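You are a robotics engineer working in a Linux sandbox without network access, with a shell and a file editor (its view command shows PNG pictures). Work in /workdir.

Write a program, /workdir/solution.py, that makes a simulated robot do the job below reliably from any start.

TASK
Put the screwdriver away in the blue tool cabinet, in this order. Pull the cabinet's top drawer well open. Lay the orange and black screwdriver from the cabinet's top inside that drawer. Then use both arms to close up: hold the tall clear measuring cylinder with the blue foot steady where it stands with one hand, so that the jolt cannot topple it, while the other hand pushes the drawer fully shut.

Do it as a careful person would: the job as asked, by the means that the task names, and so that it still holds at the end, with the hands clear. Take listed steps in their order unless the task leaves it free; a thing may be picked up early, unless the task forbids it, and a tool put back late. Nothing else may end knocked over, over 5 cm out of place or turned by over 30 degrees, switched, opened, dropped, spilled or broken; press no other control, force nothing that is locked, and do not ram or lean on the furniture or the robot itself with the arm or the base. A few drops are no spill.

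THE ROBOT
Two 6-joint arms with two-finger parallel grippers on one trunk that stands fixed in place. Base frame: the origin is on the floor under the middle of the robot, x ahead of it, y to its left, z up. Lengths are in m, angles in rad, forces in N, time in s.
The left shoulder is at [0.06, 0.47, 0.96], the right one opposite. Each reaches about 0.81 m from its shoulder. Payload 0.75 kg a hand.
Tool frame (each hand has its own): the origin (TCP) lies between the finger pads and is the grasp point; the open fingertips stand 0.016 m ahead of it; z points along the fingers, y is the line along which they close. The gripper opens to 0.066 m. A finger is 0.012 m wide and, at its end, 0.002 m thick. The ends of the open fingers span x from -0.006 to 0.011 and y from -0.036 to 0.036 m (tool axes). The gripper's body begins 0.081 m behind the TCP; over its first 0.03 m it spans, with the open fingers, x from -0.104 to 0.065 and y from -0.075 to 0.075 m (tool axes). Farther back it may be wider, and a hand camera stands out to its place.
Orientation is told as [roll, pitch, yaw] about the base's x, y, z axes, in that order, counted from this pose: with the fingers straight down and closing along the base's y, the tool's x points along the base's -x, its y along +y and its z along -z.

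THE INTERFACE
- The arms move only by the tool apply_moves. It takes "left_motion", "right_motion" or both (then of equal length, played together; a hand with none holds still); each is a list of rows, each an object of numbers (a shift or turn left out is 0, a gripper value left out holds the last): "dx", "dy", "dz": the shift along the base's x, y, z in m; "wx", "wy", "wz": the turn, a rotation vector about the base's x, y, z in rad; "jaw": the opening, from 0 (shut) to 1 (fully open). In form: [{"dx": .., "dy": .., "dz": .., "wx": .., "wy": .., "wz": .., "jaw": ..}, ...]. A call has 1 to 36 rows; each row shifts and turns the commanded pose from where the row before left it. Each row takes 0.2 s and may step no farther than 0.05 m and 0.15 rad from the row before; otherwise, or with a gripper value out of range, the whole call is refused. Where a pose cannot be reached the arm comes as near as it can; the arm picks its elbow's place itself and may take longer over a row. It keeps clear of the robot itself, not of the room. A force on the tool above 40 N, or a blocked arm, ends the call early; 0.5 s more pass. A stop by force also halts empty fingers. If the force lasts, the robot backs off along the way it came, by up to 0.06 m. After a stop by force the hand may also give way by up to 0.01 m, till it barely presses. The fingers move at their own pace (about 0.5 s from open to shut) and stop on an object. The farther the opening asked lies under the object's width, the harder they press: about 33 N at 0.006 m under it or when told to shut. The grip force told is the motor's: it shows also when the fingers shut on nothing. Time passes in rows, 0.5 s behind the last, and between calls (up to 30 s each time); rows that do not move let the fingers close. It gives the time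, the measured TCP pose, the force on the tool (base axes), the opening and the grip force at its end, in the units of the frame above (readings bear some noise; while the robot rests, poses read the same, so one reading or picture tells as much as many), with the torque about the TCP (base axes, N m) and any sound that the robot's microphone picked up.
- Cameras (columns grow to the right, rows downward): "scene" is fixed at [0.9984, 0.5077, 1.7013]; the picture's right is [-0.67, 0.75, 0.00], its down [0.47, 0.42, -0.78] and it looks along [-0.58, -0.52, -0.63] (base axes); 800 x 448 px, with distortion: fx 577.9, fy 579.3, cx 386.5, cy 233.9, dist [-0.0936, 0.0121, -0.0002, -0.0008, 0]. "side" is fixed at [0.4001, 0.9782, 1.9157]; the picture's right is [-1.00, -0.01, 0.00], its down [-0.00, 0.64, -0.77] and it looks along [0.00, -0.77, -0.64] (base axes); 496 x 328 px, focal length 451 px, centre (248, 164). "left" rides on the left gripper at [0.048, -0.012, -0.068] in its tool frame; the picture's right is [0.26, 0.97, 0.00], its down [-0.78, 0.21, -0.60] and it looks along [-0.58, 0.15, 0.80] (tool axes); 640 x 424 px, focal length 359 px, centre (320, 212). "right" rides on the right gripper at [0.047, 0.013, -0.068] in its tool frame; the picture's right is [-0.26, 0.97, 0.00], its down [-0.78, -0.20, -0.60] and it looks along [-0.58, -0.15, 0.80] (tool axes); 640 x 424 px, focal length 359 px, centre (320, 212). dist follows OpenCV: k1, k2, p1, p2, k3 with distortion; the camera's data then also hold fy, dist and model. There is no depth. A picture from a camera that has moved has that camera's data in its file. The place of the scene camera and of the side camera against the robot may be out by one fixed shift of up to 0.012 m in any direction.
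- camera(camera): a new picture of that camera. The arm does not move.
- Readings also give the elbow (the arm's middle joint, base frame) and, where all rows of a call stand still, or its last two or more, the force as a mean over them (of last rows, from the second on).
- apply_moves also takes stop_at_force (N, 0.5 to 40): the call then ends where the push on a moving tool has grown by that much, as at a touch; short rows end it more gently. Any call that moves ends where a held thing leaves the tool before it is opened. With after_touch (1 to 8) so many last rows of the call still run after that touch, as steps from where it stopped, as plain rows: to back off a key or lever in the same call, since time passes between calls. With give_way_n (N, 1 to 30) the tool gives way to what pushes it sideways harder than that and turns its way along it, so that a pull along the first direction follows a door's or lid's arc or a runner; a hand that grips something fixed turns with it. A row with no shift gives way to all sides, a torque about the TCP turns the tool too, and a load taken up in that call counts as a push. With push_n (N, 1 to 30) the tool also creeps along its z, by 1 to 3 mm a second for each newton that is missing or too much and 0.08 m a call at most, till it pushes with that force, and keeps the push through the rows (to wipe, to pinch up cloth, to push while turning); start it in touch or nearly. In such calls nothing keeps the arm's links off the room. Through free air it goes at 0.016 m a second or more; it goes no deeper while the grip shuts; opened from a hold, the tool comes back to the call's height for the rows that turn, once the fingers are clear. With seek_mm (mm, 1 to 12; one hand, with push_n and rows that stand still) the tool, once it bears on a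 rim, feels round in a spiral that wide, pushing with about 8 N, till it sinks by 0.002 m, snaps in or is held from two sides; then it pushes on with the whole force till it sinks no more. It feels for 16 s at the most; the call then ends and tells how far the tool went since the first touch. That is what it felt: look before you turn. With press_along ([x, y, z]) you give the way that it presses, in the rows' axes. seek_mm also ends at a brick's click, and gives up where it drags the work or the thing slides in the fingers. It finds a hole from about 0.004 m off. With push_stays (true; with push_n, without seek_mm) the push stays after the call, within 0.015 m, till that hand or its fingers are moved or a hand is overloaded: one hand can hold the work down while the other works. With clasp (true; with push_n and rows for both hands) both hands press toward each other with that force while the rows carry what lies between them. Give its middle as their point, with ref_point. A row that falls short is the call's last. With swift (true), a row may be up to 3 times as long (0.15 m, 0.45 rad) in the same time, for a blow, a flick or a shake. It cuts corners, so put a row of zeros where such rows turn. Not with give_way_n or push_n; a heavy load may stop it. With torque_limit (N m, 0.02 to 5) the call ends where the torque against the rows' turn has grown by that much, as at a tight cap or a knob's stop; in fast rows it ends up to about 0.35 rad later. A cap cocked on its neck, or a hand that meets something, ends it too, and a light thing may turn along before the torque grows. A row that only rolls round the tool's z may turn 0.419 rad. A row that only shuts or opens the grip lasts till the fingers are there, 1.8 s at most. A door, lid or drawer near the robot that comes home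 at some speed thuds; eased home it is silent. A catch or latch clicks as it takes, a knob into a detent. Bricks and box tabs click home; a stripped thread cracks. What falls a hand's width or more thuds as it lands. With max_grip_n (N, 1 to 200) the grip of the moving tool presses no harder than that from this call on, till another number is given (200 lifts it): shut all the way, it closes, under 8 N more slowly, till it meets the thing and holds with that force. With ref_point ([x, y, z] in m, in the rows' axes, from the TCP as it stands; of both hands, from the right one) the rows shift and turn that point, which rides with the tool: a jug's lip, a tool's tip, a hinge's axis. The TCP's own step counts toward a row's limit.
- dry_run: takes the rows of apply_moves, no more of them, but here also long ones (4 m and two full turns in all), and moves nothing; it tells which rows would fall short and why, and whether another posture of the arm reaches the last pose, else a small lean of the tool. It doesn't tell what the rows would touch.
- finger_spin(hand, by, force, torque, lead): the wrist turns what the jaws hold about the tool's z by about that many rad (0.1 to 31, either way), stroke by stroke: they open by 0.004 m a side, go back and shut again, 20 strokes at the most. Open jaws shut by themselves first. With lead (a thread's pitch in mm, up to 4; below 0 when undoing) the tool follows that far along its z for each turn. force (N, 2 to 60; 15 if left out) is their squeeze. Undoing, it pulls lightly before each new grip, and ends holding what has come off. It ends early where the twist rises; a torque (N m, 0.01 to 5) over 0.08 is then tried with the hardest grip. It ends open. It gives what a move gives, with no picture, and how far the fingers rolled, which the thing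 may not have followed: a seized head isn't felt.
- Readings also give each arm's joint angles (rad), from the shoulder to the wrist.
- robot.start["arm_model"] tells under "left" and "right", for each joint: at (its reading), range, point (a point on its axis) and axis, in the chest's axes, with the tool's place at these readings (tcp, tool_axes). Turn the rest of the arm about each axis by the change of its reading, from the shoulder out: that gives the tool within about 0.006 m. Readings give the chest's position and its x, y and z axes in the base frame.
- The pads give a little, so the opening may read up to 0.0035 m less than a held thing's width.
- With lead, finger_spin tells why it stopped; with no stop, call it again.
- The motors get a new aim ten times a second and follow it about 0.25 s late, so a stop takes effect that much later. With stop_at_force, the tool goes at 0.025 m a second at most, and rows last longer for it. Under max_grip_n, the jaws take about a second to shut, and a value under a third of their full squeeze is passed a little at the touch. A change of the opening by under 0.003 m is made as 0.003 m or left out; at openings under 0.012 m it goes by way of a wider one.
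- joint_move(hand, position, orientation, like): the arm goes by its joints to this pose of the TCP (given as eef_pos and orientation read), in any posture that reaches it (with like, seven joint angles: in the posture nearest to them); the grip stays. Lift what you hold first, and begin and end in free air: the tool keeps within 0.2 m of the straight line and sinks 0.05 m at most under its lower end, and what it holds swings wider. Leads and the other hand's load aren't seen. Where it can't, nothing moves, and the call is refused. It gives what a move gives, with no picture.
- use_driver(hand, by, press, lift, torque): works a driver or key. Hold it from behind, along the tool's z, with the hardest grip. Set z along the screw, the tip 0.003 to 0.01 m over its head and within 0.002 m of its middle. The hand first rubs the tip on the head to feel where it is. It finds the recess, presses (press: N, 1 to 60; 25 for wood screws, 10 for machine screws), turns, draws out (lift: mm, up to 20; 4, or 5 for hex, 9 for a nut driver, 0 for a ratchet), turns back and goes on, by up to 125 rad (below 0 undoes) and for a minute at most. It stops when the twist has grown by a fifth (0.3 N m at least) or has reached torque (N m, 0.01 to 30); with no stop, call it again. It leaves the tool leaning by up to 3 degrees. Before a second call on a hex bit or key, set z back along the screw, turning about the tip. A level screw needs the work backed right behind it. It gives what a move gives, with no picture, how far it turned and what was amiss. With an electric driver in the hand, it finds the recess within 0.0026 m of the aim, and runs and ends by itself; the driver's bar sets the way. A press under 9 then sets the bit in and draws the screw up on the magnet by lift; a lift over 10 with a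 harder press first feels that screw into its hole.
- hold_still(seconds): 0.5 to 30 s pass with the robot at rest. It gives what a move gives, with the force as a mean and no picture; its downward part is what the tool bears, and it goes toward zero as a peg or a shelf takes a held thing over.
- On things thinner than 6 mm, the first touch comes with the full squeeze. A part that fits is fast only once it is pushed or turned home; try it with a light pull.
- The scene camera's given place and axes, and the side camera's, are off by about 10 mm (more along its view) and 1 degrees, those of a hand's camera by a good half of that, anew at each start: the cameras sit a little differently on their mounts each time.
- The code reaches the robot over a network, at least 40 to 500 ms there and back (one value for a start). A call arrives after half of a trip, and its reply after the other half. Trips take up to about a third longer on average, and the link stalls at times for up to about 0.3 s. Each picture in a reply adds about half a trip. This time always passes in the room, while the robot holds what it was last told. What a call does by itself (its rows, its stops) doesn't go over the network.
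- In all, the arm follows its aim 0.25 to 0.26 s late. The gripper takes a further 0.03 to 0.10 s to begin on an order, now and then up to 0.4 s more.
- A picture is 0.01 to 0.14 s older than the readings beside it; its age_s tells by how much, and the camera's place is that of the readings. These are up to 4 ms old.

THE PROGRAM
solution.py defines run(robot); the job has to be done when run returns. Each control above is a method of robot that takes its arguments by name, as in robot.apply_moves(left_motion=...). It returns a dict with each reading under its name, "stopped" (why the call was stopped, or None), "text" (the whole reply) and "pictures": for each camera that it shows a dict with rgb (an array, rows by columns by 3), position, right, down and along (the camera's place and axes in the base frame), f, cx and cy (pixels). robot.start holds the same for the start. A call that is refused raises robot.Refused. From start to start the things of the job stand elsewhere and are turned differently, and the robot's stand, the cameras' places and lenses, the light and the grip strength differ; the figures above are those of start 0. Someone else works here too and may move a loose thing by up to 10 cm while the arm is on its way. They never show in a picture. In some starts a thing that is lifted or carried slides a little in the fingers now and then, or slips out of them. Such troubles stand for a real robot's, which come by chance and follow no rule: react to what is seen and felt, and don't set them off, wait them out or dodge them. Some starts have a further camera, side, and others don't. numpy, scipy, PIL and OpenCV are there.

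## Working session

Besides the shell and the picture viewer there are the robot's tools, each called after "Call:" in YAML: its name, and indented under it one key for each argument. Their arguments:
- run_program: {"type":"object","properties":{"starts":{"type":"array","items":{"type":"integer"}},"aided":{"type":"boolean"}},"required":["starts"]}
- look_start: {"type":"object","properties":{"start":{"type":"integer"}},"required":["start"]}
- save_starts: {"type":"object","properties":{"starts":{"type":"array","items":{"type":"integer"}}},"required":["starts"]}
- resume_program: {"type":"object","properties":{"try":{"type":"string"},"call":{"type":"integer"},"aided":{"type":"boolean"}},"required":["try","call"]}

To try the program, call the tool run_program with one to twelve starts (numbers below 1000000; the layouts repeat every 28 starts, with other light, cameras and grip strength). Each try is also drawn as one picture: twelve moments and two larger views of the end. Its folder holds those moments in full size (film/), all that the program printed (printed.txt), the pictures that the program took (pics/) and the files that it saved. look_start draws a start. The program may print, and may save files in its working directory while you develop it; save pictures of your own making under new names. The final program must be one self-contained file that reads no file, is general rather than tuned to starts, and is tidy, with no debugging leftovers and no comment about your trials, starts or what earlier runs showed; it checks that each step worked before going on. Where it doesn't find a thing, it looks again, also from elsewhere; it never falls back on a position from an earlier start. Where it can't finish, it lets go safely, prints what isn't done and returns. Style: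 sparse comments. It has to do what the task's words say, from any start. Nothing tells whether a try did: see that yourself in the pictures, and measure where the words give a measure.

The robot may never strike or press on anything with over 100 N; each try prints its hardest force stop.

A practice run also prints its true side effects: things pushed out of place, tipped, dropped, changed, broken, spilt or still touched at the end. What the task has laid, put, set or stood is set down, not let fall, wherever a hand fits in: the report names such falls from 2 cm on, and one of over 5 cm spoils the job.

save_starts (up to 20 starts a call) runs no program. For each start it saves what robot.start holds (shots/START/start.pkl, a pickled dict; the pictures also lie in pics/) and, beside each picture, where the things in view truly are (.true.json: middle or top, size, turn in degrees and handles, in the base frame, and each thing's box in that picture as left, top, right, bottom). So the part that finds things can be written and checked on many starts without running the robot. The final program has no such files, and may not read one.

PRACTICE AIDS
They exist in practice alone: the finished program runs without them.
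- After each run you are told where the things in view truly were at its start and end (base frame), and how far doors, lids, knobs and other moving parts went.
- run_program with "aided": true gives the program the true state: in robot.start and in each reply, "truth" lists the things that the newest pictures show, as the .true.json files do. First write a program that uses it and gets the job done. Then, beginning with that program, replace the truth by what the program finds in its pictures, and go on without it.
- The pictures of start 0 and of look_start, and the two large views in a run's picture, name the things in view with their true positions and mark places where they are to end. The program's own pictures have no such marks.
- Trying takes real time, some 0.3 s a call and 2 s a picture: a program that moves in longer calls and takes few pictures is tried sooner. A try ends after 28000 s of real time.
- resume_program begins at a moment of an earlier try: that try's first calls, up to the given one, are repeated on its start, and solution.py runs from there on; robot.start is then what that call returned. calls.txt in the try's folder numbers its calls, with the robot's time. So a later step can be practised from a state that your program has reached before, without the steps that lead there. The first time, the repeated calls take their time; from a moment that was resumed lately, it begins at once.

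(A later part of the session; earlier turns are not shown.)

```bash
cd /workdir; cat src/f_plan.py
```

```text
# ---------------------------------------------------------------- planning

UNFIT = 100
WIDE_OPEN, LIFT = 0.31, 0.03
DRIVER_RADII = ((0.01, 0.02, 0.035, 0.05, 0.06), (0.0165, 0.0155, 0.013, 0.013, 0.003))
DRIVER_BALLS = np.array([[s, 0, -AXIS_SLOPE * s, np.interp(s, *DRIVER_RADII) - 0.002] for s in np.linspace(-0.033, 0.155, 9)])
Grasp = namedtuple('Grasp', 'arm choice cost tcp axes width gape postures')


class World:
    """What is known of the cabinet, the things on it and the two arms."""

    def __init__(self, arms):
        self.arms, self.opening = arms, 0.0
        self.cabinet = self.driver = self.cylinder = None

    def other(self, arm):
        return self.arms[arm.side > 0]

    def boxes(self, opening):
        inner, front = DRAWER_HALF_WIDTH, opening + DRAWER_FRONT
        return [((BACK, -HALF_WIDTH, 0), (FACE, HALF_WIDTH, TOP)),
                ((FACE - RIM_WIDTH, -HALF_WIDTH, 0), (FACE, HALF_WIDTH, TOP + 0.011)),
                ((BACK, HALF_WIDTH, 0), (FACE, 0.42, 0.92)),
                ((FACE, 0.27, PULL_TOP), (0, 0.31, 0.955)),
                ((FACE, -inner, 0), (0, inner, 0.833)),
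                ((BACK, -0.325, 0.835), (front, 0.325, DRAWER_FLOOR)),
                ((BACK, inner, 0.835), (front, 0.325, 0.915)),
                ((BACK, -0.325, 0.835), (front, -inner, 0.915)),
                ((front, -0.325, 0.835), (opening + PULL_ROOT, 0.325, PULL_TOP)),
                ((front, -inner, 0.9), (opening, inner, PULL_TOP))]

    def gaps(self, arm, q, width, opening=None):
        """For each of the arm's balls: the gap to the furniture, and that to the cylinder and the other arm."""
        middles, radii = arm.balls(q, width)
        points, other = middles.reshape(-1, 3).T.astype(np.float32), self.other(arm)
        solid, loose = box_gap(points, (-0.3, -0.6, 0), (0.18, 0.6, 0.833)), np.inf
        if self.cabinet:
            own = self.cabinet.to_own(points.T).T.astype(np.float32, order='C')
            for low, high in self.boxes(self.opening if opening is None else opening):
                solid = np.minimum(solid, box_gap(own, low, high))
        if self.cylinder:
            away = np.hypot(*(points[:2] - self.cylinder.pose[:2, None]))
            for radius, height in ((TUBE_RADIUS, TUBE_HEIGHT), (FOOT_RADIUS, FOOT_HEIGHT)):
                loose = np.minimum(loose, np.hypot(excess(away - radius), excess(points[2] - TOP - height)))
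        elbow, wrist, tcp, _ = other.chain(other.joints)
        for middle, radius in [(p, 0.07) for p in line(elbow, wrist, 5)] + [(0.5 * (wrist + tcp), 0.125), (tcp, 0.05)]:
            loose = np.minimum(loose, box_gap(points, middle, middle) - radius)
        return [gap.reshape(middles.shape[:-1]) - radii for gap in (solid, loose)]

    def strain(self, arm, q, width, opening=None, fingers_free=True):
        """How awkward each posture is; UNFIT or more where it cannot be used."""
        beyond = np.sum(excess(LOWEST - q) + excess(q - HIGHEST), -1)
        cost, fit = UNFIT * (2 + beyond), beyond == 0
        q = q[fit]
        solid, loose = self.gaps(arm, q, np.broadcast_to(width, fit.shape)[fit], opening)
        loose = loose[:, 0 if fingers_free else FINGER_BALLS:].min(1, initial=1)
        clash = excess(-0.0009 - solid.min(1, initial=1)) + excess(0.008 - loose)
        cost[fit] = (UNFIT * (clash > 0) + 3000 * clash + (excess(0.05 - loose) / 0.025) ** 2
                     + (excess(0.02 - solid[:, FINGER_BALLS:FINGER_BALLS + 20].min(1, initial=1)) / 0.015) ** 2
                     + (excess(0.9 - q[:, 2]) / 0.45) ** 2 + (excess(0.4 - abs(q[:, 4])) / 0.12) ** 2
                     + np.sum(excess(abs(q[:, [3, 5]]) - 2.6), 1))
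        return cost

    def route(self, arm, goal):
        """Postures, the goal last, between which the joints can swing clear of everything."""
        start, random = arm.joints, np.random.default_rng(0)
        ends = np.array([start, goal])
        end_gaps, end_points = np.minimum(*self.gaps(arm, ends, arm.width)), arm.balls(ends, arm.width)[0]

        def rate(vias):
            corners = np.concatenate([np.tile(start, (len(vias), 1, 1)), vias, np.tile(goal, (len(vias), 1, 1))], 1)
            legs = np.diff(corners, axis=1)
            q = corners[:, :-1, None] + legs[:, :, None] * np.linspace(0.1, 1, 10)[:, None]
            q = q.reshape(len(vias), -1, 6)
            gaps, points = np.minimum(*self.gaps(arm, q, arm.width)), arm.balls(q, arm.width)[0]
            wanted = 0.045
            for gap, point in zip(end_gaps, end_points):
                wanted = np.minimum(wanted, gap + 0.2 * np.linalg.norm(points - point, axis=-1) - 0.003)
            length = np.linalg.norm(legs * [1, 1, 0.7, 0.4, 0.4, 0.2], axis=2).sum(1)
            return excess(wanted - gaps).max((1, 2)), length

        vias = line(start, goal, 4)[None, 1:3]
        if rate(vias)[0][0] == 0:
            return [goal]
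        low, high = LOWEST.copy(), HIGHEST.copy()
        if start[4] * goal[4] > 0:
            (low if goal[4] > 0 else high)[4] = 0.3 * np.sign(goal[4])
        if len(arm.load):
            low[2] = 1.1
        vias = start + random.uniform((0, 0.4), (0.6, 1), (150, 2))[..., None] * (goal - start)
        for spread in (1.0, 0.5, 0.3, 0.15):
            others = random.choice(vias, 150) + random.normal(size=(150, 2, 6)) * random.uniform(0, 0.5 * spread, (150, 1, 1))
            vias = np.vstack([vias[:6], others.clip(low, high)])
            lack, length = rate(vias)
            vias = vias[np.argsort(150 * lack + length)[:6]]
        if rate(vias[:1])[0][0] > 0.03:
            raise Trouble(f'the {arm.name} arm has no clear way')
        return [*vias[0], goal]


def box_gap(points, low, high):
    """Distance of points, given as rows of x, y and z, from a box; below 0 inside."""
    x, y, z = (np.maximum(float(a) - p, p - float(b)) for p, a, b in zip(points, low, high))
    return np.sqrt(excess(x) ** 2 + excess(y) ** 2 + excess(z) ** 2) + np.minimum(np.maximum(np.maximum(x, y), z), 0)


def jumps(postures):
    """UNFIT where a joint would have to leap between postures that follow each other."""
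    return UNFIT * np.any(abs(np.diff(postures, axis=0)) > 1.2, axis=(0, 2))


def plan_lookout(world, arm, point):
    """A posture near the shoulder from which the hand's camera sees the point."""
    heading, far = bearing(point - arm.shoulder), math.dist(point[:2], arm.shoulder[:2])
    out, height = np.array([(0.25, 0.48), (0.27, 0.43), (0.28, 0.37), (0.2, 0.37), (0.2, 0.3)]).T
    axes = aim(heading, np.clip(np.arctan2(arm.shoulder[2] + height - 0.13 - point[2], far - out - 0.05) + 25 * DEG, 0.9, 1.8))
    q = arm.solve(arm.shoulder + np.outer(out, level(heading)) + np.outer(height, UP) + HAND * axes[..., 2], axes, 1)
    return q[np.argmin(world.strain(arm, q, FULL_JAW) - height)]


def plan_pull(world, arm, width):
    """Where along the pull, and how turned, a hand can go all the way between shut and open."""
    cabinet = world.cabinet

    def lay_out(choices):
        place, slant, dip, roll, branch = choices.T
        axes = aim(cabinet.yaw + math.pi + slant, dip, np.copysign(math.pi / 2, roll))
        tcp = cabinet.to_base(np.outer(place, [0, 1, 0]) + PULL_HEIGHT * UP)
        stages = [(0, -0.004), (0, 0.06), (0.1, 0.1), (0.2, 0.2), (WIDE_OPEN, WIDE_OPEN), (WIDE_OPEN, WIDE_OPEN + 0.05)]
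        q = np.array([arm.solve(tcp + out * cabinet.out, axes, np.sign(branch)) for _, out in stages])
        cost = np.max([world.strain(arm, p, width, opening) for p, (opening, _) in zip(q, stages)], 0) + jumps(q)
        cost += (slant / 0.25) ** 2 + ((dip - 10 * DEG) / 0.1) ** 2 + (place / 0.25) ** 2
        return cost + 0.3 * np.ptp(q, axis=0).sum(1) + 0.05 * abs(q[1] - arm.joints).sum(1), tcp, axes, q

    choice, cost = optimise(lambda c: lay_out(c)[0], (-0.24, -0.4, 0.05, -1, -1), (0.2, 0.4, 0.4, 1, 1))
    _, tcp, axes, q = lay_out(choice[None])
    return Grasp(arm, choice, cost, tcp[0], axes[0], 0.025, width, q[:, 0])


def driver_grip(lean, tilt, facing):
    """Tool axes in the screwdriver's own, leaning along it and tilted round it."""
    return rot_x(tilt) @ rot_y(lean) @ DOWN @ rot_z(facing)


def plan_pick(world, arm, facing, seed=None):
    """The best grip of this hand on the screwdriver; its postures are afar, near, touching, holding and lifted."""
    (x, y, yaw), surface, _ = world.driver

    def lay_out(choices):
        station, lean, tilt, _, depth, play = choices.T
        width = 2 * np.interp(station, *DRIVER_RADII)
        gape = np.minimum(width + play, FULL_JAW)
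        axes = rot_z(yaw) @ driver_grip(lean, tilt, facing)
        spot = [x, y, 0] + np.outer(station, level(yaw)) + np.outer(surface + AXIS_HEIGHT - AXIS_SLOPE * station, UP)
        ahead, tcp = axes[..., 2], spot - depth[:, None] * axes[..., 2]
        touch = tcp + np.outer((gape - width) / 2 * abs(np.sin(tilt)), UP)
        q = np.array([arm.solve(touch - 0.1 * ahead, axes, 1, span=0.595), arm.solve(touch - 0.04 * ahead, axes, 1),
                      arm.solve(touch, axes, 1), arm.solve(tcp, axes, 1), arm.solve(tcp + LIFT * UP, axes, 1, BENT)])
        cost = np.max([world.strain(arm, p, w) for p, w in zip(q, (gape, gape, gape, width, width))], 0) + jumps(q)
        lifted = posed(world.driver.pose + (arm.pose(q[-1])[0] - tcp) * [1, 1, 0], DRIVER_BALLS[:, :3], 0)[..., :2]
        cost += UNFIT * (np.linalg.norm(lifted - world.cylinder.pose[:2], axis=2).min(1) < TUBE_RADIUS + 0.02)
        camera = (tcp + apply(axes, arm.palm[0, :3]) - [x, y, surface + AXIS_HEIGHT]) @ rot_z(yaw)
        room = np.linalg.norm(camera[:, None] - DRIVER_BALLS[:, :3], axis=2) - DRIVER_BALLS[:, 3] - PALM[0, 3]
        cost += (excess(0.012 - room.min(1)) / 0.004) ** 2
        cost += np.interp(station, (-0.02, 0.005, 0.016, 0.025, 0.045, 0.052, 0.069, 0.075, 0.14), (0.6, 0, 0.1, 1, 1, 30, 30, 2, 5))
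        cost += (lean / 1.0) ** 2 + (tilt / 0.6) ** 2 + (excess(depth - 0.004) / 0.005) ** 2 + ((0.036 - play) / 0.015) ** 2
        return cost + 0.1 * abs(q[0, :, 5] - arm.joints[5]), tcp, axes, width, gape, q

    bounds = (-0.02, -1.05, -0.95, facing, 0.003, 0.018), (0.14, 1.05, 0.95, facing, 0.013, 0.036)
    choice, cost = optimise(lambda c: lay_out(c)[0], *bounds, seed)
    _, tcp, axes, width, gape, q = lay_out(choice[None])
    return Grasp(arm, choice, cost, tcp[0], axes[0], width[0], gape[0], q[:, 0])


def held_balls(grasp):
    station, lean, tilt, facing, depth, _ = grasp.choice
    middles = (DRIVER_BALLS[:, :3] - [station, 0, -AXIS_SLOPE * station]) @ driver_grip(lean, tilt, facing) + depth * UP
    return np.c_[middles, DRIVER_BALLS[:, 3]]


def plan_lay(world, grasp, surface, seed=None):
    """Where on the top or in the drawer the screwdriver, so held, can be laid; its postures lead down to there."""
    arm, cabinet, (station, lean, _, facing, depth, _) = copy.copy(grasp.arm), world.cabinet, grasp.choice
    arm.load = held_balls(grasp)
    back, front, height = (BACK, FACE, LIFT) if surface == TOP else (FACE, world.opening + DRAWER_FRONT, 0.15)

    def lay_out(choices):
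        x, y, yaw, tilt = choices.T
        axes = rot_z(yaw) @ driver_grip(lean, tilt, facing)
        handle = cabinet.to_base(np.c_[x, y, np.full(len(x), surface + AXIS_HEIGHT - AXIS_SLOPE * station)])
        tcp = handle + station * level(yaw) - depth * axes[..., 2]
        rises = ((height, BENT), (height / 2 + 0.007, BENT + 0.01), (0.014, math.inf), (0.002, math.inf))
        q = np.array([arm.solve(tcp + rise * UP, axes, 1, span) for rise, span in rises])
        cost = np.max([world.strain(arm, p, w) for p, w in zip(q, (grasp.gape, grasp.gape, grasp.width, grasp.width))], 0) + jumps(q)
        ends = cabinet.to_own([handle + s * level(yaw) for s in (BUTT, TIP)])
        room = np.min([ends[..., 0] - back, front - ends[..., 0], DRAWER_HALF_WIDTH - abs(ends[..., 1])], axis=(0, 1))
        cost += UNFIT * (room < 0.025) + (excess(0.08 - room) / 0.035) ** 2 + (tilt / 0.4) ** 2
        cost += (excess(np.linalg.norm(handle - arm.shoulder, axis=1) - 0.62) / 0.06) ** 2
        cost += (excess(1.2 - q[-1, :, 2]) / 0.2) ** 2
        return cost + 0.3 * abs(q[0] - grasp.postures[-1]) @ [1, 1, 0.5, 0.5, 0.5, 0.5], tcp, axes, q

    choice, cost = optimise(lambda c: lay_out(c)[0], (back, -0.28, -3.6, -0.8), (front, 0.28, 3.6, 0.8), seed)
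    _, tcp, axes, q = lay_out(choice[None])
    return Grasp(grasp.arm, choice, cost, tcp[0], axes[0], grasp.width, grasp.gape, q[:, 0])


def plan_transfer(world, may_shift):
    """Cost, grip, surface and lay; a grip too weak for the way into the drawer only shifts the screwdriver on the top."""
    plans = [(UNFIT, None, None, None)]
    grasps = [plan_pick(world, arm, facing) for arm in world.arms for facing in (0, math.pi)]
    for grasp in sorted(grasps, key=lambda g: g.cost):
        station, depth = grasp.choice[[0, 4]]
        weakness = min(30 * grasp.width * (excess(depth - 0.007) / 0.001) ** 2 + (excess(station - 0.085) / 0.015) ** 2, 20)
        for surface, extra in ((DRAWER_FLOOR, weakness), (TOP, 2 if may_shift and world.driver.surface == TOP else UNFIT)):
            if grasp.cost + extra < min(plan[0] for plan in plans):
                lay = plan_lay(world, grasp, surface)
                plans.append((grasp.cost + extra + lay.cost, grasp, surface, lay))
    return min(plans, key=lambda plan: plan[0])


def plan_hold(world, arm, seed=None):
    """A grip on the cylinder's tube from the side, the camera on top; its postures are afar, near and holding."""
    foot = np.r_[world.cylinder.pose[:2], TOP]

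    def lay_out(choices):
        slant, dip, height, branch = choices.T
        axes = aim(bearing(foot - arm.shoulder) + slant, dip, math.pi)
        tcp = foot + np.outer(height, UP) + 0.003 * axes[..., 2]
        q = np.array([arm.solve(tcp - back * axes[..., 2], axes, np.sign(branch)) for back in (0.13, 0.065, 0)])
        cost = np.max([world.strain(arm, p, FULL_JAW, fingers_free=False) for p in q], 0) + jumps(q)
        cost += (slant / 1.2) ** 2 + (dip / 0.4) ** 2 + ((height - 0.14) / 0.04) ** 2
        return cost + 0.3 * np.ptp(q, axis=0).sum(1) + 0.05 * abs(q[0] - arm.joints).sum(1), tcp, axes, q

    choice, cost = optimise(lambda c: lay_out(c)[0], (-1, 0, 0.1, -1), (1, 0.35, 0.19, 1), seed)
    _, tcp, axes, q = lay_out(choice[None])
    return Grasp(arm, choice, cost, tcp[0], axes[0], 2 * TUBE_RADIUS, FULL_JAW, q[:, 0])
```

```bash
cd /workdir; cat src/g_job.py
```

```text
# ---------------------------------------------------------------- the job

class Job:
    def __init__(self, robot):
        self.robot, self.link = robot, Link(robot)
        self.arms, self.world = self.link.arms, World(self.link.arms)
        self.camera_errors = {name: None for name in ('scene', 'side') if name in robot.start['pictures']}
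        self.shut_reading = 0.0

    # -- looking

    def picture(self, camera):
        return View(self.robot.camera(camera=camera)['pictures'][camera])

    def mask_arms(self, view, arms):
        eye = view.pose()[0]
        for arm in arms:
            middles, radii = (part[:FINGER_BALLS + 20] for part in arm.balls(arm.joints, arm.width))
            sizes = radii * view.focal[0] / np.linalg.norm(middles - eye, axis=1)
            for (u, v), size in zip(view.project(middles), sizes):
                cv2.circle(view.free, (int(u), int(v)), int(size) + 1, 0, -1)
        return view

    def fixed_views(self):
        views = []
        for name, error in self.camera_errors.items():
            view = self.picture(name)
            view.error = view.error if error is None else error
            self.mask_arms(view, self.arms)
            if error is not None or align(view, self.world.cabinet):
                self.camera_errors[name] = view.error
                views.append(view)
        return views

    def hand_view(self, arm):
        """The hand's picture, with the camera on its true mount and the hand's known error."""
        view = self.picture(arm.name)
        axes = view.axes.T @ arm.told_mount[1]
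        view.pivot = view.place - axes @ arm.told_mount[0]
        view.place, view.axes = view.pivot + axes @ arm.mount[0], arm.mount[1] @ axes.T
        mask_fingers(view, view.pivot, axes, arm.width)
        view.error, view.doubt, view.weight = arm.error(arm.offsets), arm.doubt(), 2.0
        return self.mask_arms(view, [self.world.other(arm)])

    def adopt_error(self, arm, view):
        arm.learn(view.error, rim_evidence(view, self.world.cabinet))

    def look(self, *arms):
        """New views from the fixed cameras and these hands; they also renew the hands' errors and the cylinder's place."""
        views = self.fixed_views()
        for arm in arms:
            views.append(self.hand_view(arm))
            if align(views[-1], self.world.cabinet):
                self.adopt_error(arm, views[-1])
        self.world.cylinder = self.sight_cylinder(views) or self.world.cylinder
        return views

    def search(self, find, places, arms):
        """What `find` makes of the views, if need be with the hands' cameras turned to these places of the cabinet."""
        found = find(self.look())
        for place in places:
            for arm in arms:
                if found is None:
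                    self.travel(arm, plan_lookout(self.world, arm, self.world.cabinet.to_base(place)))
                    found = find(self.look(arm))
        return found

    def sight_driver(self, views):
        return find_driver(views, self.world.cabinet, self.world.opening, self.world.driver)

    def sight_cylinder(self, views):
        return find_cylinder(views, self.world.cabinet, self.world.cylinder)

    def locate_cylinder(self):
        seen = self.search(self.sight_cylinder, [(-0.25, y, TOP) for y in (0.15, -0.15)], self.arms[::-1])
        if not seen:
            raise Trouble('the cylinder is not seen standing on the cabinet')
        self.world.cylinder = seen

    # -- moving

    def travel(self, arm, goal):
        if abs(goal - arm.joints).max() > 0.08:
            for posture in self.world.route(arm, goal):
                arm.swing(posture)

    def park(self, arm):
        cabinet = self.world.cabinet
        self.travel(arm, plan_lookout(self.world, arm, cabinet.to_base([-0.2, 0, TOP]) if cabinet else level(0.0) + TOP * UP))

    # -- finding everything

    def calibrate(self, arm):
        """Finds the camera's true mount, with the floor behind the fingers."""
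        for heading in (35, 55, 15) if arm.side > 0 else (-70, -50, -30):
            place = arm.shoulder + 0.32 * level(heading * DEG) + 0.2 * UP
            self.travel(arm, arm.solve(place, aim(heading * DEG, 95 * DEG), 1))
            view = self.picture(arm.name)
            view.place, view.axes = arm.told_mount
            view.pivot = view.place
            if calibrate_mount(view, arm.width):
                arm.mount = view.pose()
                return

    def locate(self, views):
        cabinet, aligned = locate_cabinet(views, [guess for view in views for guess in guess_cabinets(view)])
        if cabinet:
            self.world.cabinet, self.world.cylinder = cabinet, find_cylinder(aligned, cabinet)

    def survey(self):
        world = self.world
        self.locate([self.mask_arms(View(self.robot.start['pictures'][name]), self.arms) for name in self.camera_errors])
        for arm in self.arms:
            self.calibrate(arm)
        fixed = {name: self.mask_arms(self.picture(name), self.arms) for name in self.camera_errors}
        if not world.cabinet:
            self.locate(list(fixed.values()))
        for arm in self.arms:
            self.park(arm)
        hands = {arm: self.hand_view(arm) for arm in self.arms}
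        if not world.cabinet:
            self.locate(list(hands.values()))
        if not world.cabinet:
            raise Trouble('the cabinet is not to be seen')
        fixed, hands = ({key: view for key, view in views.items() if align(view, world.cabinet, 0.02)} for views in (fixed, hands))
        views = [*fixed.values(), *hands.values()]
        if not views:
            raise Trouble("the cabinet's place is not certain")
        world.cabinet = settle_cabinet(views, world.cabinet)
        self.camera_errors.update({name: view.error for name, view in fixed.items()})
        for arm, view in hands.items():
            self.adopt_error(arm, view)
        self.shut_reading = measure_opening(views, world.cabinet, -0.01, 0.01) or 0.0
        world.cylinder = self.sight_cylinder(views)
        if not world.cylinder:
            self.locate_cylinder()

    # -- the drawer

    def check_opening(self, low, high, arms):
        """Renews how far the drawer is out, looking for its front between these bounds; False if it is not there."""
        world = self.world
        found = self.search(lambda views: measure_opening(views, world.cabinet, max(low, -0.01), high),
                            [(world.opening, 0, PULL_TOP)], arms)
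        if found is not None:
            world.opening = max(found - self.shut_reading, 0)
        return found is not None

    def open_drawer(self):
        world, out = self.world, self.world.cabinet.out
        for _ in range(4):
            grasp = min((plan_pull(world, arm, FULL_JAW) for arm in self.arms), key=lambda g: g.cost)
            if grasp.cost >= UNFIT:
                raise Trouble("neither hand reaches the drawer's pull")
            arm, pull = grasp.arm, grasp.tcp + world.opening * out
            self.travel(arm, arm.solve(pull + 0.06 * out, grasp.axes, np.sign(grasp.postures[0, 4])))
            if arm.reach(pull + 0.04 * out, grasp.axes, 0.01):
                if arm.glide(pull + 0.006 * out, grasp.axes, 0.006):
                    arm.creep(-out, (arm.pose()[0] - pull) @ out + 0.003)
                arm.set_jaw(0)
                if 0.016 < arm.width < 0.034:
                    tcp, axes = arm.pose()
                    arm.glide(tcp + (WIDE_OPEN - world.opening) * out, axes, 0.014, touching=True)
                    world.opening += (arm.pose()[0] - tcp) @ out
                arm.set_jaw(FULL_JAW, 2)
                arm.back_off(0.05 * out)
            self.park(arm)
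            if not self.check_opening(world.opening - 0.04, world.opening + 0.04, self.arms):
                self.check_opening(-0.01, TRAVEL, self.arms)
            if world.opening > WIDE_OPEN - 0.04:
                return
        raise Trouble('the drawer does not come out')

    # -- the screwdriver

    def locate_driver(self):
        middle = self.world.opening / 2
        places = [(-0.2, 0, TOP), (middle, 0.1, DRAWER_FLOOR), (-0.15, 0.25, TOP), (middle, -0.15, DRAWER_FLOOR), (-0.2, -0.25, TOP)]
        self.world.driver = self.search(self.sight_driver, places, self.arms[::-1])
        if not self.world.driver:
            raise Trouble('the screwdriver is not to be seen')

    def approach_driver(self, grasp):
        """Brings the open hand near, looking on the way; the grasp as it then has to be, or None."""
        world, arm = self.world, grasp.arm
        arm.set_jaw(grasp.gape)
        self.travel(arm, grasp.postures[0])
        for stage in (0, 1):
            arm.reach(*arm.pose(grasp.postures[stage]), 0.01, 0.008, 0.01)
            seen = self.sight_driver(self.look(arm))
            if not seen or has_moved(world.driver, seen, 0.02) or abs(wrap(seen.pose[2] - world.driver.pose[2])) > 0.25:
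                break
            world.driver = seen
            grasp = plan_pick(world, arm, grasp.choice[3], grasp.choice)
            if grasp.cost >= UNFIT:
                break
        else:
            if arm.reach(*arm.pose(grasp.postures[1]), 0.006, 0.003, 0.006):
                return grasp
        arm.back_off(0.06 * UP - 0.02 * arm.pose()[1][:, 2])
        return None

    def holds_driver(self, arm):
        return arm.width > 0.0015 and arm.reading('grip_force') > 5

    def pick_driver(self, grasp):
        arm = grasp.arm
        if any(arm.glide(*arm.pose(grasp.postures[2]), 0.006, touching=True) for _ in range(2)):
            arm.sink(grasp.tcp[2] - 0.004)
            arm.set_jaw(0, 6)
            for _ in range(3):
                if arm.width > grasp.width + 0.0045:  # a finger may have caught the rim
                    arm.set_jaw(arm.width + 0.006)
                    tcp, axes = arm.pose()
                    arm.glide(tcp + 0.004 * UP, axes, 0.004)
                    arm.set_jaw(0, 2)
        if abs(arm.width - grasp.width) < 0.006 and self.holds_driver(arm):
            arm.load = held_balls(grasp)
            tcp, axes = arm.pose()
            if self.carry(arm, arm.solve(tcp + (LIFT + 0.005) * UP, axes, 1, BENT)):
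                return True
        self.let_go(arm, grasp.gape)
        return False

    def carry(self, arm, goal):
        """Takes the loaded arm to a posture; False if the screwdriver is lost on the way."""
        for _ in range(8):
            (here, now), (there, then) = arm.pose(), arm.pose(goal)
            count = int(math.dist(here, there) / 0.03 + np.linalg.norm(turn_between(now, then)) / 0.15) + 4
            if arm.follow(line(arm.joints, goal, count)[1:]) or not self.holds_driver(arm):
                return self.holds_driver(arm)
        raise Trouble(f'the {arm.name} arm is held up')

    def let_go(self, arm, width):
        arm.set_jaw(width, 4)
        arm.load = arm.load[:0]
        tcp, axes = arm.pose()
        arm.back_off(0.03 * UP - 0.02 * axes[:, 2], 0.008)
        arm.back_off(max(TOP + 0.06 - arm.pose()[0][2], 0.02) * UP, 0.02)

    def lay_driver(self, lay):
        """Carries the screwdriver to its place and sets it down; False if it is lost on the way."""
        arm = lay.arm
        if all(self.carry(arm, goal) for goal in self.world.route(arm, lay.postures[0]) + list(lay.postures[1:3])):
            arm.sink(lay.tcp[2] - 0.007)
        held = self.holds_driver(arm)
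        self.let_go(arm, lay.width + 0.022)
        return held

    def transfer_driver(self, grasp, surface, lay):
        grasp = self.approach_driver(grasp)
        if grasp:
            lay = plan_lay(self.world, grasp, surface, lay.choice)
            if lay.cost < UNFIT:
                return self.pick_driver(grasp) and self.lay_driver(lay)
        return False

    def stow_driver(self):
        world, shifts = self.world, 0
        self.locate_driver()
        for _ in range(12):
            _, grasp, surface, lay = plan_transfer(world, shifts < 2)
            if not grasp:
                break
            self.park(world.other(grasp.arm))
            laid = self.transfer_driver(grasp, surface, lay)
            shifts += laid and surface == TOP
            world.driver = self.sight_driver(self.look(grasp.arm))
            if not world.driver:
                self.park(grasp.arm)
                self.locate_driver()
            if laid and world.driver.surface == DRAWER_FLOOR:
                return
        if world.driver.surface == TOP:
            raise Trouble('neither hand can take the screwdriver')
        print('The screwdriver slipped into the drawer and could not be laid down anew.')

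    # -- closing up

    def hold_cylinder(self, arm):
        world = self.world
        arm.set_jaw(FULL_JAW)
        for _ in range(6):
            grasp = plan_hold(world, arm)
            if grasp.cost >= UNFIT:
                break
            self.travel(arm, grasp.postures[0])
            for stage in (0, 1):
                arm.reach(*arm.pose(grasp.postures[stage]), 0.012, 0.008, 0.015)
                before = world.cylinder
                seen = self.sight_cylinder(self.look(arm))
                grasp = plan_hold(world, arm, grasp.choice)
                if not seen or has_moved(before, seen, 0.02) or grasp.cost >= UNFIT:
                    break
            else:
                if all(arm.reach(*arm.pose(q), 0.007, 0.0025, 0.012) for q in grasp.postures[1:]):
                    arm.relax()
                    arm.set_jaw(0, 1, force=8)
                    if abs(arm.width - grasp.width) < 0.01:
                        return
            self.release_cylinder(arm)
            self.locate_cylinder()
        raise Trouble('the cylinder cannot be held')

    def release_cylinder(self, arm):
        arm.set_jaw(FULL_JAW, 5)
        arm.back_off(-0.09 * arm.pose()[1][:, 2], 0.01)

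    def push_drawer(self, grasp):
        """Pushes on the pull with the fingertips till the drawer goes no farther."""
        world, arm, out = self.world, grasp.arm, self.world.cabinet.out
        home = grasp.tcp + 0.016 * out - 0.003 * UP
        arm.reach(home + (world.opening + 0.02) * out, grasp.axes, 0.01, 0.006)
        if arm.glide(home + 0.012 * out, grasp.axes, 0.01, touching=True):
            arm.creep(-out, 0.035)
        world.opening = max((arm.pose()[0] - home) @ out, 0)
        arm.back_off(0.05 * out)

    def shut_drawer(self, push):
        world, arm = self.world, push.arm
        self.travel(arm, arm.solve(push.tcp + (world.opening + 0.05) * world.cabinet.out, push.axes, np.sign(push.postures[0, 4])))
        for _ in range(3):
            self.push_drawer(push)
            self.check_opening(world.opening - 0.04, world.opening + 0.04, [arm])
            if world.opening < 0.004:
                return
        raise Trouble('the drawer does not shut fully')

    def close_up(self):
        world = self.world
        for arm in self.arms:
            self.park(arm)
        self.check_opening(world.opening - 0.1, TRAVEL, self.arms)
        self.locate_cylinder()
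        plans = [(plan_hold(world, arm), plan_pull(world, world.other(arm), FULL_JAW)) for arm in self.arms]
        hold, push = min(plans, key=lambda pair: pair[0].cost + pair[1].cost)
        if hold.cost + push.cost >= UNFIT:
            raise Trouble('the cylinder and the drawer cannot both be reached')
        push.arm.set_jaw(0.01)
        self.hold_cylinder(hold.arm)
        try:
            self.shut_drawer(push)
        finally:
            self.release_cylinder(hold.arm)

    def withdraw(self):
        """Sets down what a hand still holds, and takes the hands clear."""
        for arm in self.arms:
            if len(arm.load):
                arm.sink((TOP if self.world.cabinet.has_on_top(arm.pose()[0]) else DRAWER_FLOOR) + AXIS_HEIGHT)
                self.let_go(arm, FULL_JAW)
            with contextlib.suppress(Trouble):
                self.park(arm)

    def finish(self):
        self.withdraw()
        self.locate_cylinder()


def run(robot):
    job = Job(robot)
    steps = [(job.survey, 'finding the cabinet'), (job.open_drawer, 'opening the drawer'),
             (job.stow_driver, 'laying the screwdriver in it'), (job.close_up, 'shutting it with the cylinder held'),
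             (job.finish, 'seeing that the cylinder still stands')]
    for number, (step, _) in enumerate(steps):
        try:
            step()
        except (Trouble, robot.Refused) as trouble:
            print(f'Stopped: {trouble}. Not done: ' + '; '.join(name for _, name in steps[number:]) + '.')
            job.withdraw()
            return
    print('Done: the screwdriver lies in the shut top drawer, and the cylinder stands.')
```

```bash
cd /workdir; cat src/c_cab.py src/d_find.py
```

```text
def edge_set(edges):
    """Points, tangents and outward directions of edges given as (from, to, outward, count)."""
    rows = [np.c_[line(a, b, n + 2)[1:-1], np.tile(np.r_[unit(np.subtract(b, a)), out], (n, 1))]
            for a, b, out, n in edges]
    return np.split(np.vstack(rows), 3, axis=1)


def distance_to(mask):
    return cv2.distanceTransform((~mask).astype(np.uint8), cv2.DIST_L2, 3)


# ---------------------------------------------------------------- hand cameras

def finger_outline(width, side):
    """Corners of a finger's outline in tool axes: root, three at the tip, root."""
    y = width / 2
    return np.array([[-0.011, y + 0.0028, -0.014], [-0.001, y + 0.0002, 0.016], [0.0086, y + 0.0002, 0.016],
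                     [0.0086, y + 0.0024, 0.016], [0.0129, y + 0.0104, -0.004]]) * [1, side, 1]


def calibrate_mount(view, width):
    """Corrects a view given in tool axes by the dark fingers in it; False if they do not show."""
    edges = []
    for side in (-1, 1):
        c = finger_outline(width, side)
        edges += [(c[0], c[1], (-1, -side, 0), 12), (c[1], c[2], (0, -side, 1), 8), (c[3], c[4], (1, side, 1), 12)]
    points, tangents, outward = edge_set(edges)
    _, normals = edge_normals(view.project, points, tangents, outward)
    steps = np.arange(-0.021, 0.0211, 0.0015)
    shifts = np.stack(np.meshgrid(steps, steps, steps), -1).reshape(-1, 3)
    spots, soft = view.project(points - shifts[:, None]), cv2.GaussianBlur(view.light, (0, 0), 3)
    contrast = (sample(soft, spots + 5 * normals) - sample(soft, spots - 5 * normals)).clip(-1, 1)
    error = np.r_[shifts[np.argmax(contrast.mean(1))], 0, 0, 0]
    spread = np.array([0.008] * 3 + [0.2 * DEG] * 3)
    for reach in (12, 6, 4):
        pixels, normals = edge_normals(lambda p: view.project(p, error), points, tangents, outward)
        offsets, heights = find_steps(view.light, view.free, pixels, normals, reach)
        found, good = pixels + offsets[:, None] * normals, heights > 0.2
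        fit = least_squares(lambda e: np.r_[np.sum((view.project(points, e) - found) * normals, 1) * good, e / spread],
                            error, loss='soft_l1', x_scale=spread)
        error = fit.x
    if np.mean(good & (abs(fit.fun[:-6]) < 2.5)) < 0.75:
        return False
    view.error = error
    return True


def mask_fingers(view, tcp, axes, width):
    for side in (-1, 1):
        c = view.project(tcp + finger_outline(width, side) @ axes.T)
        shape = [c[1] + 900 * unit(c[0] - c[1]), c[1], c[2], c[3], c[3] + 900 * unit(c[4] - c[3])]
        shape = np.array(shape, np.int32)
        cv2.fillPoly(view.free, [shape], 0)
        cv2.polylines(view.free, [shape], True, 0, 13)


# ---------------------------------------------------------------- the cabinet
# Cabinet axes: x out along the drawer's travel, y along its pull, origin under the shut pull's middle.

TOP = 0.960
RIM_TOP, RIM_WIDTH = 0.9695, 0.011
FACE, BACK, HALF_WIDTH = -0.030, -0.492, 0.3405
PULL_HEIGHT, PULL_TOP, PULL_ROOT = 0.912, 0.926, -0.035
DRAWER_FLOOR, DRAWER_HALF_WIDTH, DRAWER_FRONT, TRAVEL = 0.852, 0.300, -0.051, 0.38


def rim_sides(inset):
    """Ends and outward direction of the four sides of the top, `inset` inside its outline."""
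    front, back, half = FACE - inset, BACK + inset, HALF_WIDTH - inset
    return [(np.array(a), np.array(b), np.array(out, float)) for a, b, out in (
        ((front, -half, 0), (front, half, 0), (1, 0, 0)), ((back, -half, 0), (back, half, 0), (-1, 0, 0)),
        ((front, half, 0), (back, half, 0), (0, 1, 0)), ((front, -half, 0), (back, -half, 0), (0, -1, 0)))]


def rim_ring(inset, height, count):
    return np.vstack([line(a, b, count) for a, b, _ in rim_sides(inset)]) + height * UP


class Cabinet:
    def __init__(self, x, y, yaw):
        self.origin, self.axes = np.array([x, y, 0.0]), rot_z(yaw)
        self.yaw, self.out = yaw, level(yaw)

    def to_base(self, points):
        return self.origin + np.asarray(points) @ self.axes.T

    def to_own(self, points):
        return (np.asarray(points) - self.origin) @ self.axes

    def has_on_top(self, points):
        x, y, _ = self.to_own(points).T
        return (x > BACK) & (x < FACE + 0.005) & (abs(y) < HALF_WIDTH)

    def has_in_drawer(self, points, opening):
        x, y, _ = self.to_own(points).T
        return (x > BACK + opening) & (x < DRAWER_FRONT + opening) & (abs(y) < DRAWER_HALF_WIDTH)

    def rim_edges(self, eye):
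        """The rim's edges that are seen from `eye`, in cabinet axes, with the blue on their outward side."""
        eye, edges = self.to_own(eye), []
        for a, b, out in rim_sides(RIM_WIDTH):
            if (eye - a) @ out < 0:
                lift = RIM_TOP * UP + RIM_WIDTH * out
                edges += [(a + TOP * UP, b + TOP * UP, out, 40), (a + lift, b + lift, -out, 20)]
            else:
                edges.append((a + RIM_TOP * UP, b + RIM_TOP * UP, out, 40))
        return edge_set(edges)


def paint_maps(view):
    """Distances in pixels to the nearest blue paint and to the nearest dark grey."""
    return distance_to(view.blue > 0.17), distance_to((view.blue < 0.1) & (view.light < math.log(400)))


def rim_cost(view, maps, paint_pixels, mat_pixels, limit):
    cost = 0
    for distances, pixels in zip(maps, (paint_pixels, mat_pixels)):
        seen = sample(view.free, pixels)
        cost = cost + (seen * np.minimum(sample(distances, pixels) / limit, 1) + 0.35 * (1 - seen)).mean(-1)
    return cost


def guess_cabinets(view):
    """A few places and turns on the floor at which the rim roughly fits the picture."""
    maps = paint_maps(view)
    paint = rim_ring(RIM_WIDTH / 2, RIM_TOP, 12)
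    mat = np.vstack([rim_ring(inset, TOP, 4) for inset in (0.04, 0.15)])
    middle = np.array([(FACE + BACK) / 2, 0, 0])
    grid = np.stack(np.meshgrid(np.arange(0.35, 1.25, 0.025), np.arange(-0.75, 0.76, 0.025), [0]), -1).reshape(-1, 1, 3)
    fits, guesses = [], []
    for yaw in np.arange(90, 270, 5) * DEG:
        spots = [view.project(grid + (p - middle) @ rot_z(yaw).T) for p in (paint, mat)]
        cost = rim_cost(view, maps, *spots, 14)
        fits += [(cost[k], grid[k, 0], yaw) for k in np.argsort(cost)[:20]]
    for _, centre, yaw in sorted(fits, key=lambda fit: fit[0]):
        yaw += math.pi * (level(yaw) @ centre > 0)
        guess = Cabinet(*(centre - rot_z(yaw) @ middle)[:2], yaw)
        if all(np.linalg.norm(guess.origin - g.origin) + 0.3 * abs(wrap(yaw - g.yaw)) > 0.12 for g in guesses):
            guesses.append(guess)
            if len(guesses) == 4:
                break
    return guesses


def search_view(view, cabinet, doubt):
    """Coarse search for the camera error that lays the rim onto the blue in the picture."""
    maps, random = paint_maps(view), np.random.default_rng(0)
    rings = (rim_ring(RIM_WIDTH / 2, RIM_TOP, 20), np.vstack([rim_ring(d, TOP, 12) for d in (0.024, 0.05)]))
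    rings = [cabinet.to_base(ring) - view.pivot for ring in rings]
    middle, scatter, whiten = view.error, 2.25 * doubt, whitener(doubt)
    for limit in (30, 20, 14, 10, 7, 5, 4):
        errors = random.multivariate_normal(middle, scatter, 700)
        swings = Rotation.from_rotvec(errors[:, 3:]).as_matrix()
        spots = [view.pixels(((ring - errors[:, None, :3]) @ swings + view.pivot - view.place) @ view.axes.T)
                 for ring in rings]
        cost = rim_cost(view, maps, *spots, limit) + 0.002 * np.sum(apply(whiten, errors - view.error) ** 2, 1)
        elite = errors[np.argsort(cost)[:50]]
        middle, scatter = elite.mean(0), 1.3 * np.cov(elite.T)
    view.error = middle


def trace_rim(view, cabinet, reach):
    """Rim points with the pixels and normals at which they were found, and how many were in sight."""
    points, tangents, outward = cabinet.rim_edges(view.place)
    pixels, normals = edge_normals(lambda p: view.project(cabinet.to_base(p)), points, tangents, outward)
    offsets, heights = find_steps(view.blue, view.free, pixels, normals, reach)
    good = heights > 0.09
    return points[good], (pixels + offsets[:, None] * normals)[good], normals[good], np.sum(sample(view.free, pixels))


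def rim_misfit(view, error, cabinet, trace):
    points, pixels, normals, _ = trace
    return np.sum((view.project(cabinet.to_base(points), error) - pixels) * normals, 1)


def soften(misfit, scale):
    return np.sign(misfit) * np.sqrt(np.log1p((misfit / scale) ** 2)) * 0.6


def align(view, cabinet, slack=0.0):
    """Corrects the view's camera by the cabinet's rim; False, and unchanged, if the rim does not fit."""
    doubt = view.doubt + np.diag([slack, slack, 0, 0, 0, slack]) ** 2
    first, whiten, best = view.error, whitener(doubt), (0, None)
    for search in (True, False):
        view.error = first
        if search:
            search_view(view, cabinet, doubt)
        for reach in (10, 6, 4, 3):
            trace = trace_rim(view, cabinet, reach)
            view.error = least_squares(
                lambda e: np.r_[soften(rim_misfit(view, e, cabinet, trace), reach / 2.5), whiten @ (e - first)],
                view.error, x_scale=0.01, max_nfev=15).x
        fitting = np.sum(abs(rim_misfit(view, view.error, cabinet, trace)) < 1.5)
        score = fitting - np.sum((whiten @ (view.error - first)) ** 2)
        if score > best[0] and fitting > max(15, 0.45 * trace[3]):
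            best = (score, view.error)
            if fitting > 0.7 * trace[3]:
                break
    view.error = first if best[1] is None else best[1]
    return best[1] is not None


def rim_evidence(view, cabinet):
    """How firmly the rim fixes an aligned view's error, as an inverse covariance."""
    trace = trace_rim(view, cabinet, 3)
    fitting = abs(rim_misfit(view, view.error, cabinet, trace)) < 1.5
    effect = slopes(lambda e: rim_misfit(view, e, cabinet, trace), view.error)[fitting]
    return effect.T @ effect * 12 / max(len(effect), 40)


def settle_cabinet(views, cabinet):
    """The cabinet's pose that asks the least error of all these aligned views together."""
    traces = [trace_rim(view, cabinet, 3) for view in views]
    whiten = np.array([whitener(view.doubt) for view in views])

    def misfit(x):
        moved, errors = Cabinet(*x[:3]), x[3:].reshape(-1, 6)
        rims = [soften(rim_misfit(v, e, moved, t), 1.2) for v, e, t in zip(views, errors, traces)]
        return np.concatenate(rims + list(apply(whiten, errors)))

    start = np.concatenate([[*cabinet.origin[:2], cabinet.yaw]] + [view.error for view in views])
    x = least_squares(misfit, start, x_scale=0.01, max_nfev=60).x
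    for view, error in zip(views, x[3:].reshape(-1, 6)):
        view.error = error
    return Cabinet(*x[:3])


def locate_cabinet(views, guesses):
    """Of the guesses, refined, the one whose rim is found best in the views; None if none is found."""
    best = (0, None, None)
    for cabinet in guesses:
        trials = [copy.copy(view) for view in views]
        aligned = [view for view in trials if align(view, cabinet, 0.04)]
        if aligned:
            cabinet = settle_cabinet(aligned, cabinet)
            traces = [(view, trace_rim(view, cabinet, 3)) for view in aligned]
            score = sum(np.sum(abs(rim_misfit(v, v.error, cabinet, t)) < 1.5) - 0.5 * t[3] for v, t in traces)
            if score > best[0]:
                best = (score, cabinet, aligned)
    return best[1:]


def measure_opening(views, cabinet, low, high):
    """How far the top drawer is out, by the edge between its blue front and its bright pull; None if unseen."""
    openings, total = np.arange(low, high, 0.001), 0
    edge = line((PULL_ROOT, -0.26, PULL_TOP), (PULL_ROOT, 0.26, PULL_TOP), 40)
    for view in views:
        spots = [view.project(cabinet.to_base(edge + (openings + d)[:, None, None] * [1, 0, 0])) for d in (-0.003, 0.003)]
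        rise = sample(view.light, spots[1]) - sample(view.light, spots[0])
        fade = sample(view.blue, spots[0]) - sample(view.blue, spots[1])
        seen = sample(view.free, spots[0]) * sample(view.free, spots[1])
        total = total + np.mean(seen * np.tanh(rise.clip(0)) * np.tanh(4 * fade.clip(0)), 1)
    return openings[np.argmax(total)] if np.max(total) > 0.08 else None


# ---------------------------------------------------------------- the loose things
# A pose on a level surface is (x, y, yaw). The screwdriver's starts in its handle and points to its tip.

AXIS_HEIGHT, AXIS_SLOPE = 0.015, 0.05
BUTT, TIP = -0.047, 0.157
CAP = ((BUTT, 0), (BUTT, 0.008), (-0.044, 0.013), (-0.038, 0.016), (-0.029, 0.0165))
COLLAR = ((0.033, 0.0125), (0.042, 0.013), (0.051, 0.013), (0.057, 0.009), (0.057, 0.003))
FOOT_RADIUS, FOOT_HEIGHT, TUBE_RADIUS, TUBE_HEIGHT = 0.043, 0.006, 0.021, 0.26


def facets(profiles, count=14):
    """Middles and normals, as long as their area, of the facets of shapes turned about x."""
    angles = np.arange(count) * 2 * math.pi / count
    spokes, along = np.c_[np.zeros(count), np.cos(angles), np.sin(angles)], np.array([1.0, 0, 0])
    middles, normals = [], []
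    for profile in profiles:
        for (s0, r0), (s1, r1) in zip(profile, profile[1:]):
            middles.append(along * (s0 + s1) / 2 + spokes * (r0 + r1) / 2)
            normals.append((spokes * (s1 - s0) - along * (r1 - r0)) * math.pi * (r0 + r1) / count)
    return np.vstack(middles), np.vstack(normals)


ORANGE_FACETS = facets((CAP, COLLAR))
Sighting = namedtuple('Sighting', 'pose surface match')


def posed(poses, points, height):
    """Points of a thing in the base frame, for each of many poses."""
    c, s = np.cos(poses[:, 2:]), np.sin(poses[:, 2:])
    x, y, z = np.transpose(points)
    return np.stack([poses[:, :1] + c * x - s * y, poses[:, 1:2] + s * x + c * y, height + z + 0 * c], -1)


def climb(score, pose, step):
    """The best pose near the given one, and its score."""
    moves = np.stack(np.meshgrid(*[(0, -1, 1)] * 3), -1).reshape(-1, 3) * [1, 1, 20]
    for _ in range(60):
        scores = score(pose + step * moves)
        best = np.argmax(scores)
        pose = pose + step * moves[best]
        step *= 1 if best else 0.5
        if step < 2e-4:
            break
    return pose, scores[best]


def driver_score(view, height):
    """Scores poses by how well the orange ends and the bright shaft match this view; about 1 at best."""
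    orange = cv2.GaussianBlur(np.clip((view.orange - 0.17) / 0.06, -1, 1), (0, 0), 1.0) * view.free
    eye, (middles, normals) = view.pose()[0], ORANGE_FACETS
    middles, shaft = (p @ rot_y(AXIS_SLOPE).T for p in (middles, line((0.065, 0, 0), (0.135, 0, 0), 12)))

    def score(poses):
        points = posed(poses, middles, height)
        facing = np.sum(posed(poses * [0, 0, 1], normals, 0) * unit(eye - points), -1).clip(0)
        ends = np.sum(facing * sample(orange, view.project(points)), 1) / 1.25e-3
        spots = [view.project(posed(poses, shaft + [0, side, 0], height)) for side in (0, -0.009, 0.009)]
        on, left, right = (sample(view.light, s) for s in spots)
        seen = np.prod([sample(view.free, s) for s in spots], 0)
        return ends + 0.5 * np.mean(seen * (on - np.maximum(left, right)).clip(0, 0.4), 1) / 0.4
    return score


def orange_spots(view, cabinet, opening):
    """The places of orange patches, by the height of the surface that they lie on."""
    _, _, stats, middles = cv2.connectedComponentsWithStats(((view.orange > 0.2) & (view.free > 0.5)).astype(np.uint8))
    areas = stats[:, cv2.CC_STAT_AREA]
    middles = middles[[k for k in np.argsort(-areas) if k and areas[k] >= 6]]
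    if not len(middles):
        return {}
    high, low = (view.on_plane(middles, surface + AXIS_HEIGHT) for surface in (TOP, DRAWER_FLOOR))
    on_top = cabinet.has_on_top(high)
    return {TOP: high[on_top][:4], DRAWER_FLOOR: low[~on_top & cabinet.has_in_drawer(low, opening)][:4]}


def find_driver(views, cabinet, opening, known=None):
    """The screwdriver on the top or in the drawer, or None; where the views allow it, as already known."""
    spots, fits = [orange_spots(view, cabinet, opening) for view in views], []
    for surface in (TOP, DRAWER_FLOOR):
        scores = [driver_score(view, surface + AXIS_HEIGHT) for view in views]
        starts = np.array([(*(spot - s * level(yaw))[:2], yaw) for found in spots for spot in found.get(surface, ())
                           for s in (-0.039, 0.045) for yaw in np.arange(72) * 5 * DEG])
        if not len(starts):
            continue

        def total(poses):
            return sum(view.weight * score(poses).clip(-0.1) for view, score in zip(views, scores))

        starts, seeds = starts[np.argsort(-total(starts))], []
        for _ in range(4):
            seeds.append((starts[0], 1.0))
            starts = starts[abs(wrap(starts[:, 2] - starts[0, 2])) > 25 * DEG]
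        if known and known.surface == surface:
            seeds.append((known.pose, 1.35))
        for seed, favour in seeds:
            pose, value = climb(total, seed, 0.004)
            fits.append((value * favour, Sighting(pose, surface, sum(score(pose[None])[0].clip(0) for score in scores))))
    best = max(fits, key=lambda fit: fit[0])[1] if fits else None
    return best if best and best.match > 0.45 else None


def foot_score(view, mat):
    """Scores poses by the rise of blue across the outline of the cylinder's six-sided foot; 1 at best, below 0 on bare mat."""
    tints = sample(view.blue, view.project(mat)[view.sees(mat)])
    blue = cv2.GaussianBlur(np.maximum(view.blue, float(np.median(tints)) + 0.05 if len(tints) else 0.05), (0, 0), 1.0)
    corners = [level(k * 60 * DEG) for k in range(7)]
    outline = np.vstack([line(a, b, 9)[:-1] for a, b in zip(corners, corners[1:])])
    rings = np.vstack([outline * (FOOT_RADIUS + d) for d in (-0.008, -0.002, 0.002, 0.008)])

    def score(poses):
        spots = view.project(posed(poses, rings, TOP + FOOT_HEIGHT / 2))
        far_in, near_in, near_out, far_out = np.split(sample(blue, spots), 4, axis=1)
        seen = np.prod(np.split(sample(view.free, spots), 4, axis=1), 0)
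        return np.mean(seen * (np.tanh((far_in - far_out) / 0.08) + np.tanh((near_in - near_out) / 0.08) - 0.5), 1) / 1.5
    return score


def find_cylinder(views, cabinet, known=None):
    """The cylinder's foot on the cabinet's top, or None; away from its known place it has to show clearly."""
    grid = np.stack(np.meshgrid(np.arange(BACK + 0.04, FACE - 0.035, 0.01), np.arange(-0.3, 0.305, 0.01), [TOP]), -1)
    grid = cabinet.to_base(grid.reshape(-1, 3))
    scores = [foot_score(view, grid) for view in views]
    around = grid + 0.025 * level(np.arange(6) * 60 * DEG)[:, None]
    grid = grid[np.any([np.sum(sample(view.blue, view.project(around)) > 0.07, 0) >= 2 for view in views], 0)]
    if not len(grid):
        return None

    def total(poses):
        return sum(view.weight * score(poses) for view, score in zip(views, scores))

    starts = np.vstack([grid * [1, 1, 0] + [0, 0, yaw * DEG] for yaw in (0, 20, 40)])
    fits = [climb(total, start, 0.004) for start in starts[np.argsort(-total(starts))[:3]]]
    pose = max(fits, key=lambda fit: fit[1])[0]
    seen = Sighting(pose, TOP, sum(score(pose[None])[0] for score in scores))
    return seen if seen.match > (0.3 if known and not has_moved(known, seen, 0.13) else 0.5) else None


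def has_moved(old, new, distance):
    return old.surface != new.surface or math.dist(old.pose[:2], new.pose[:2]) > distance
```

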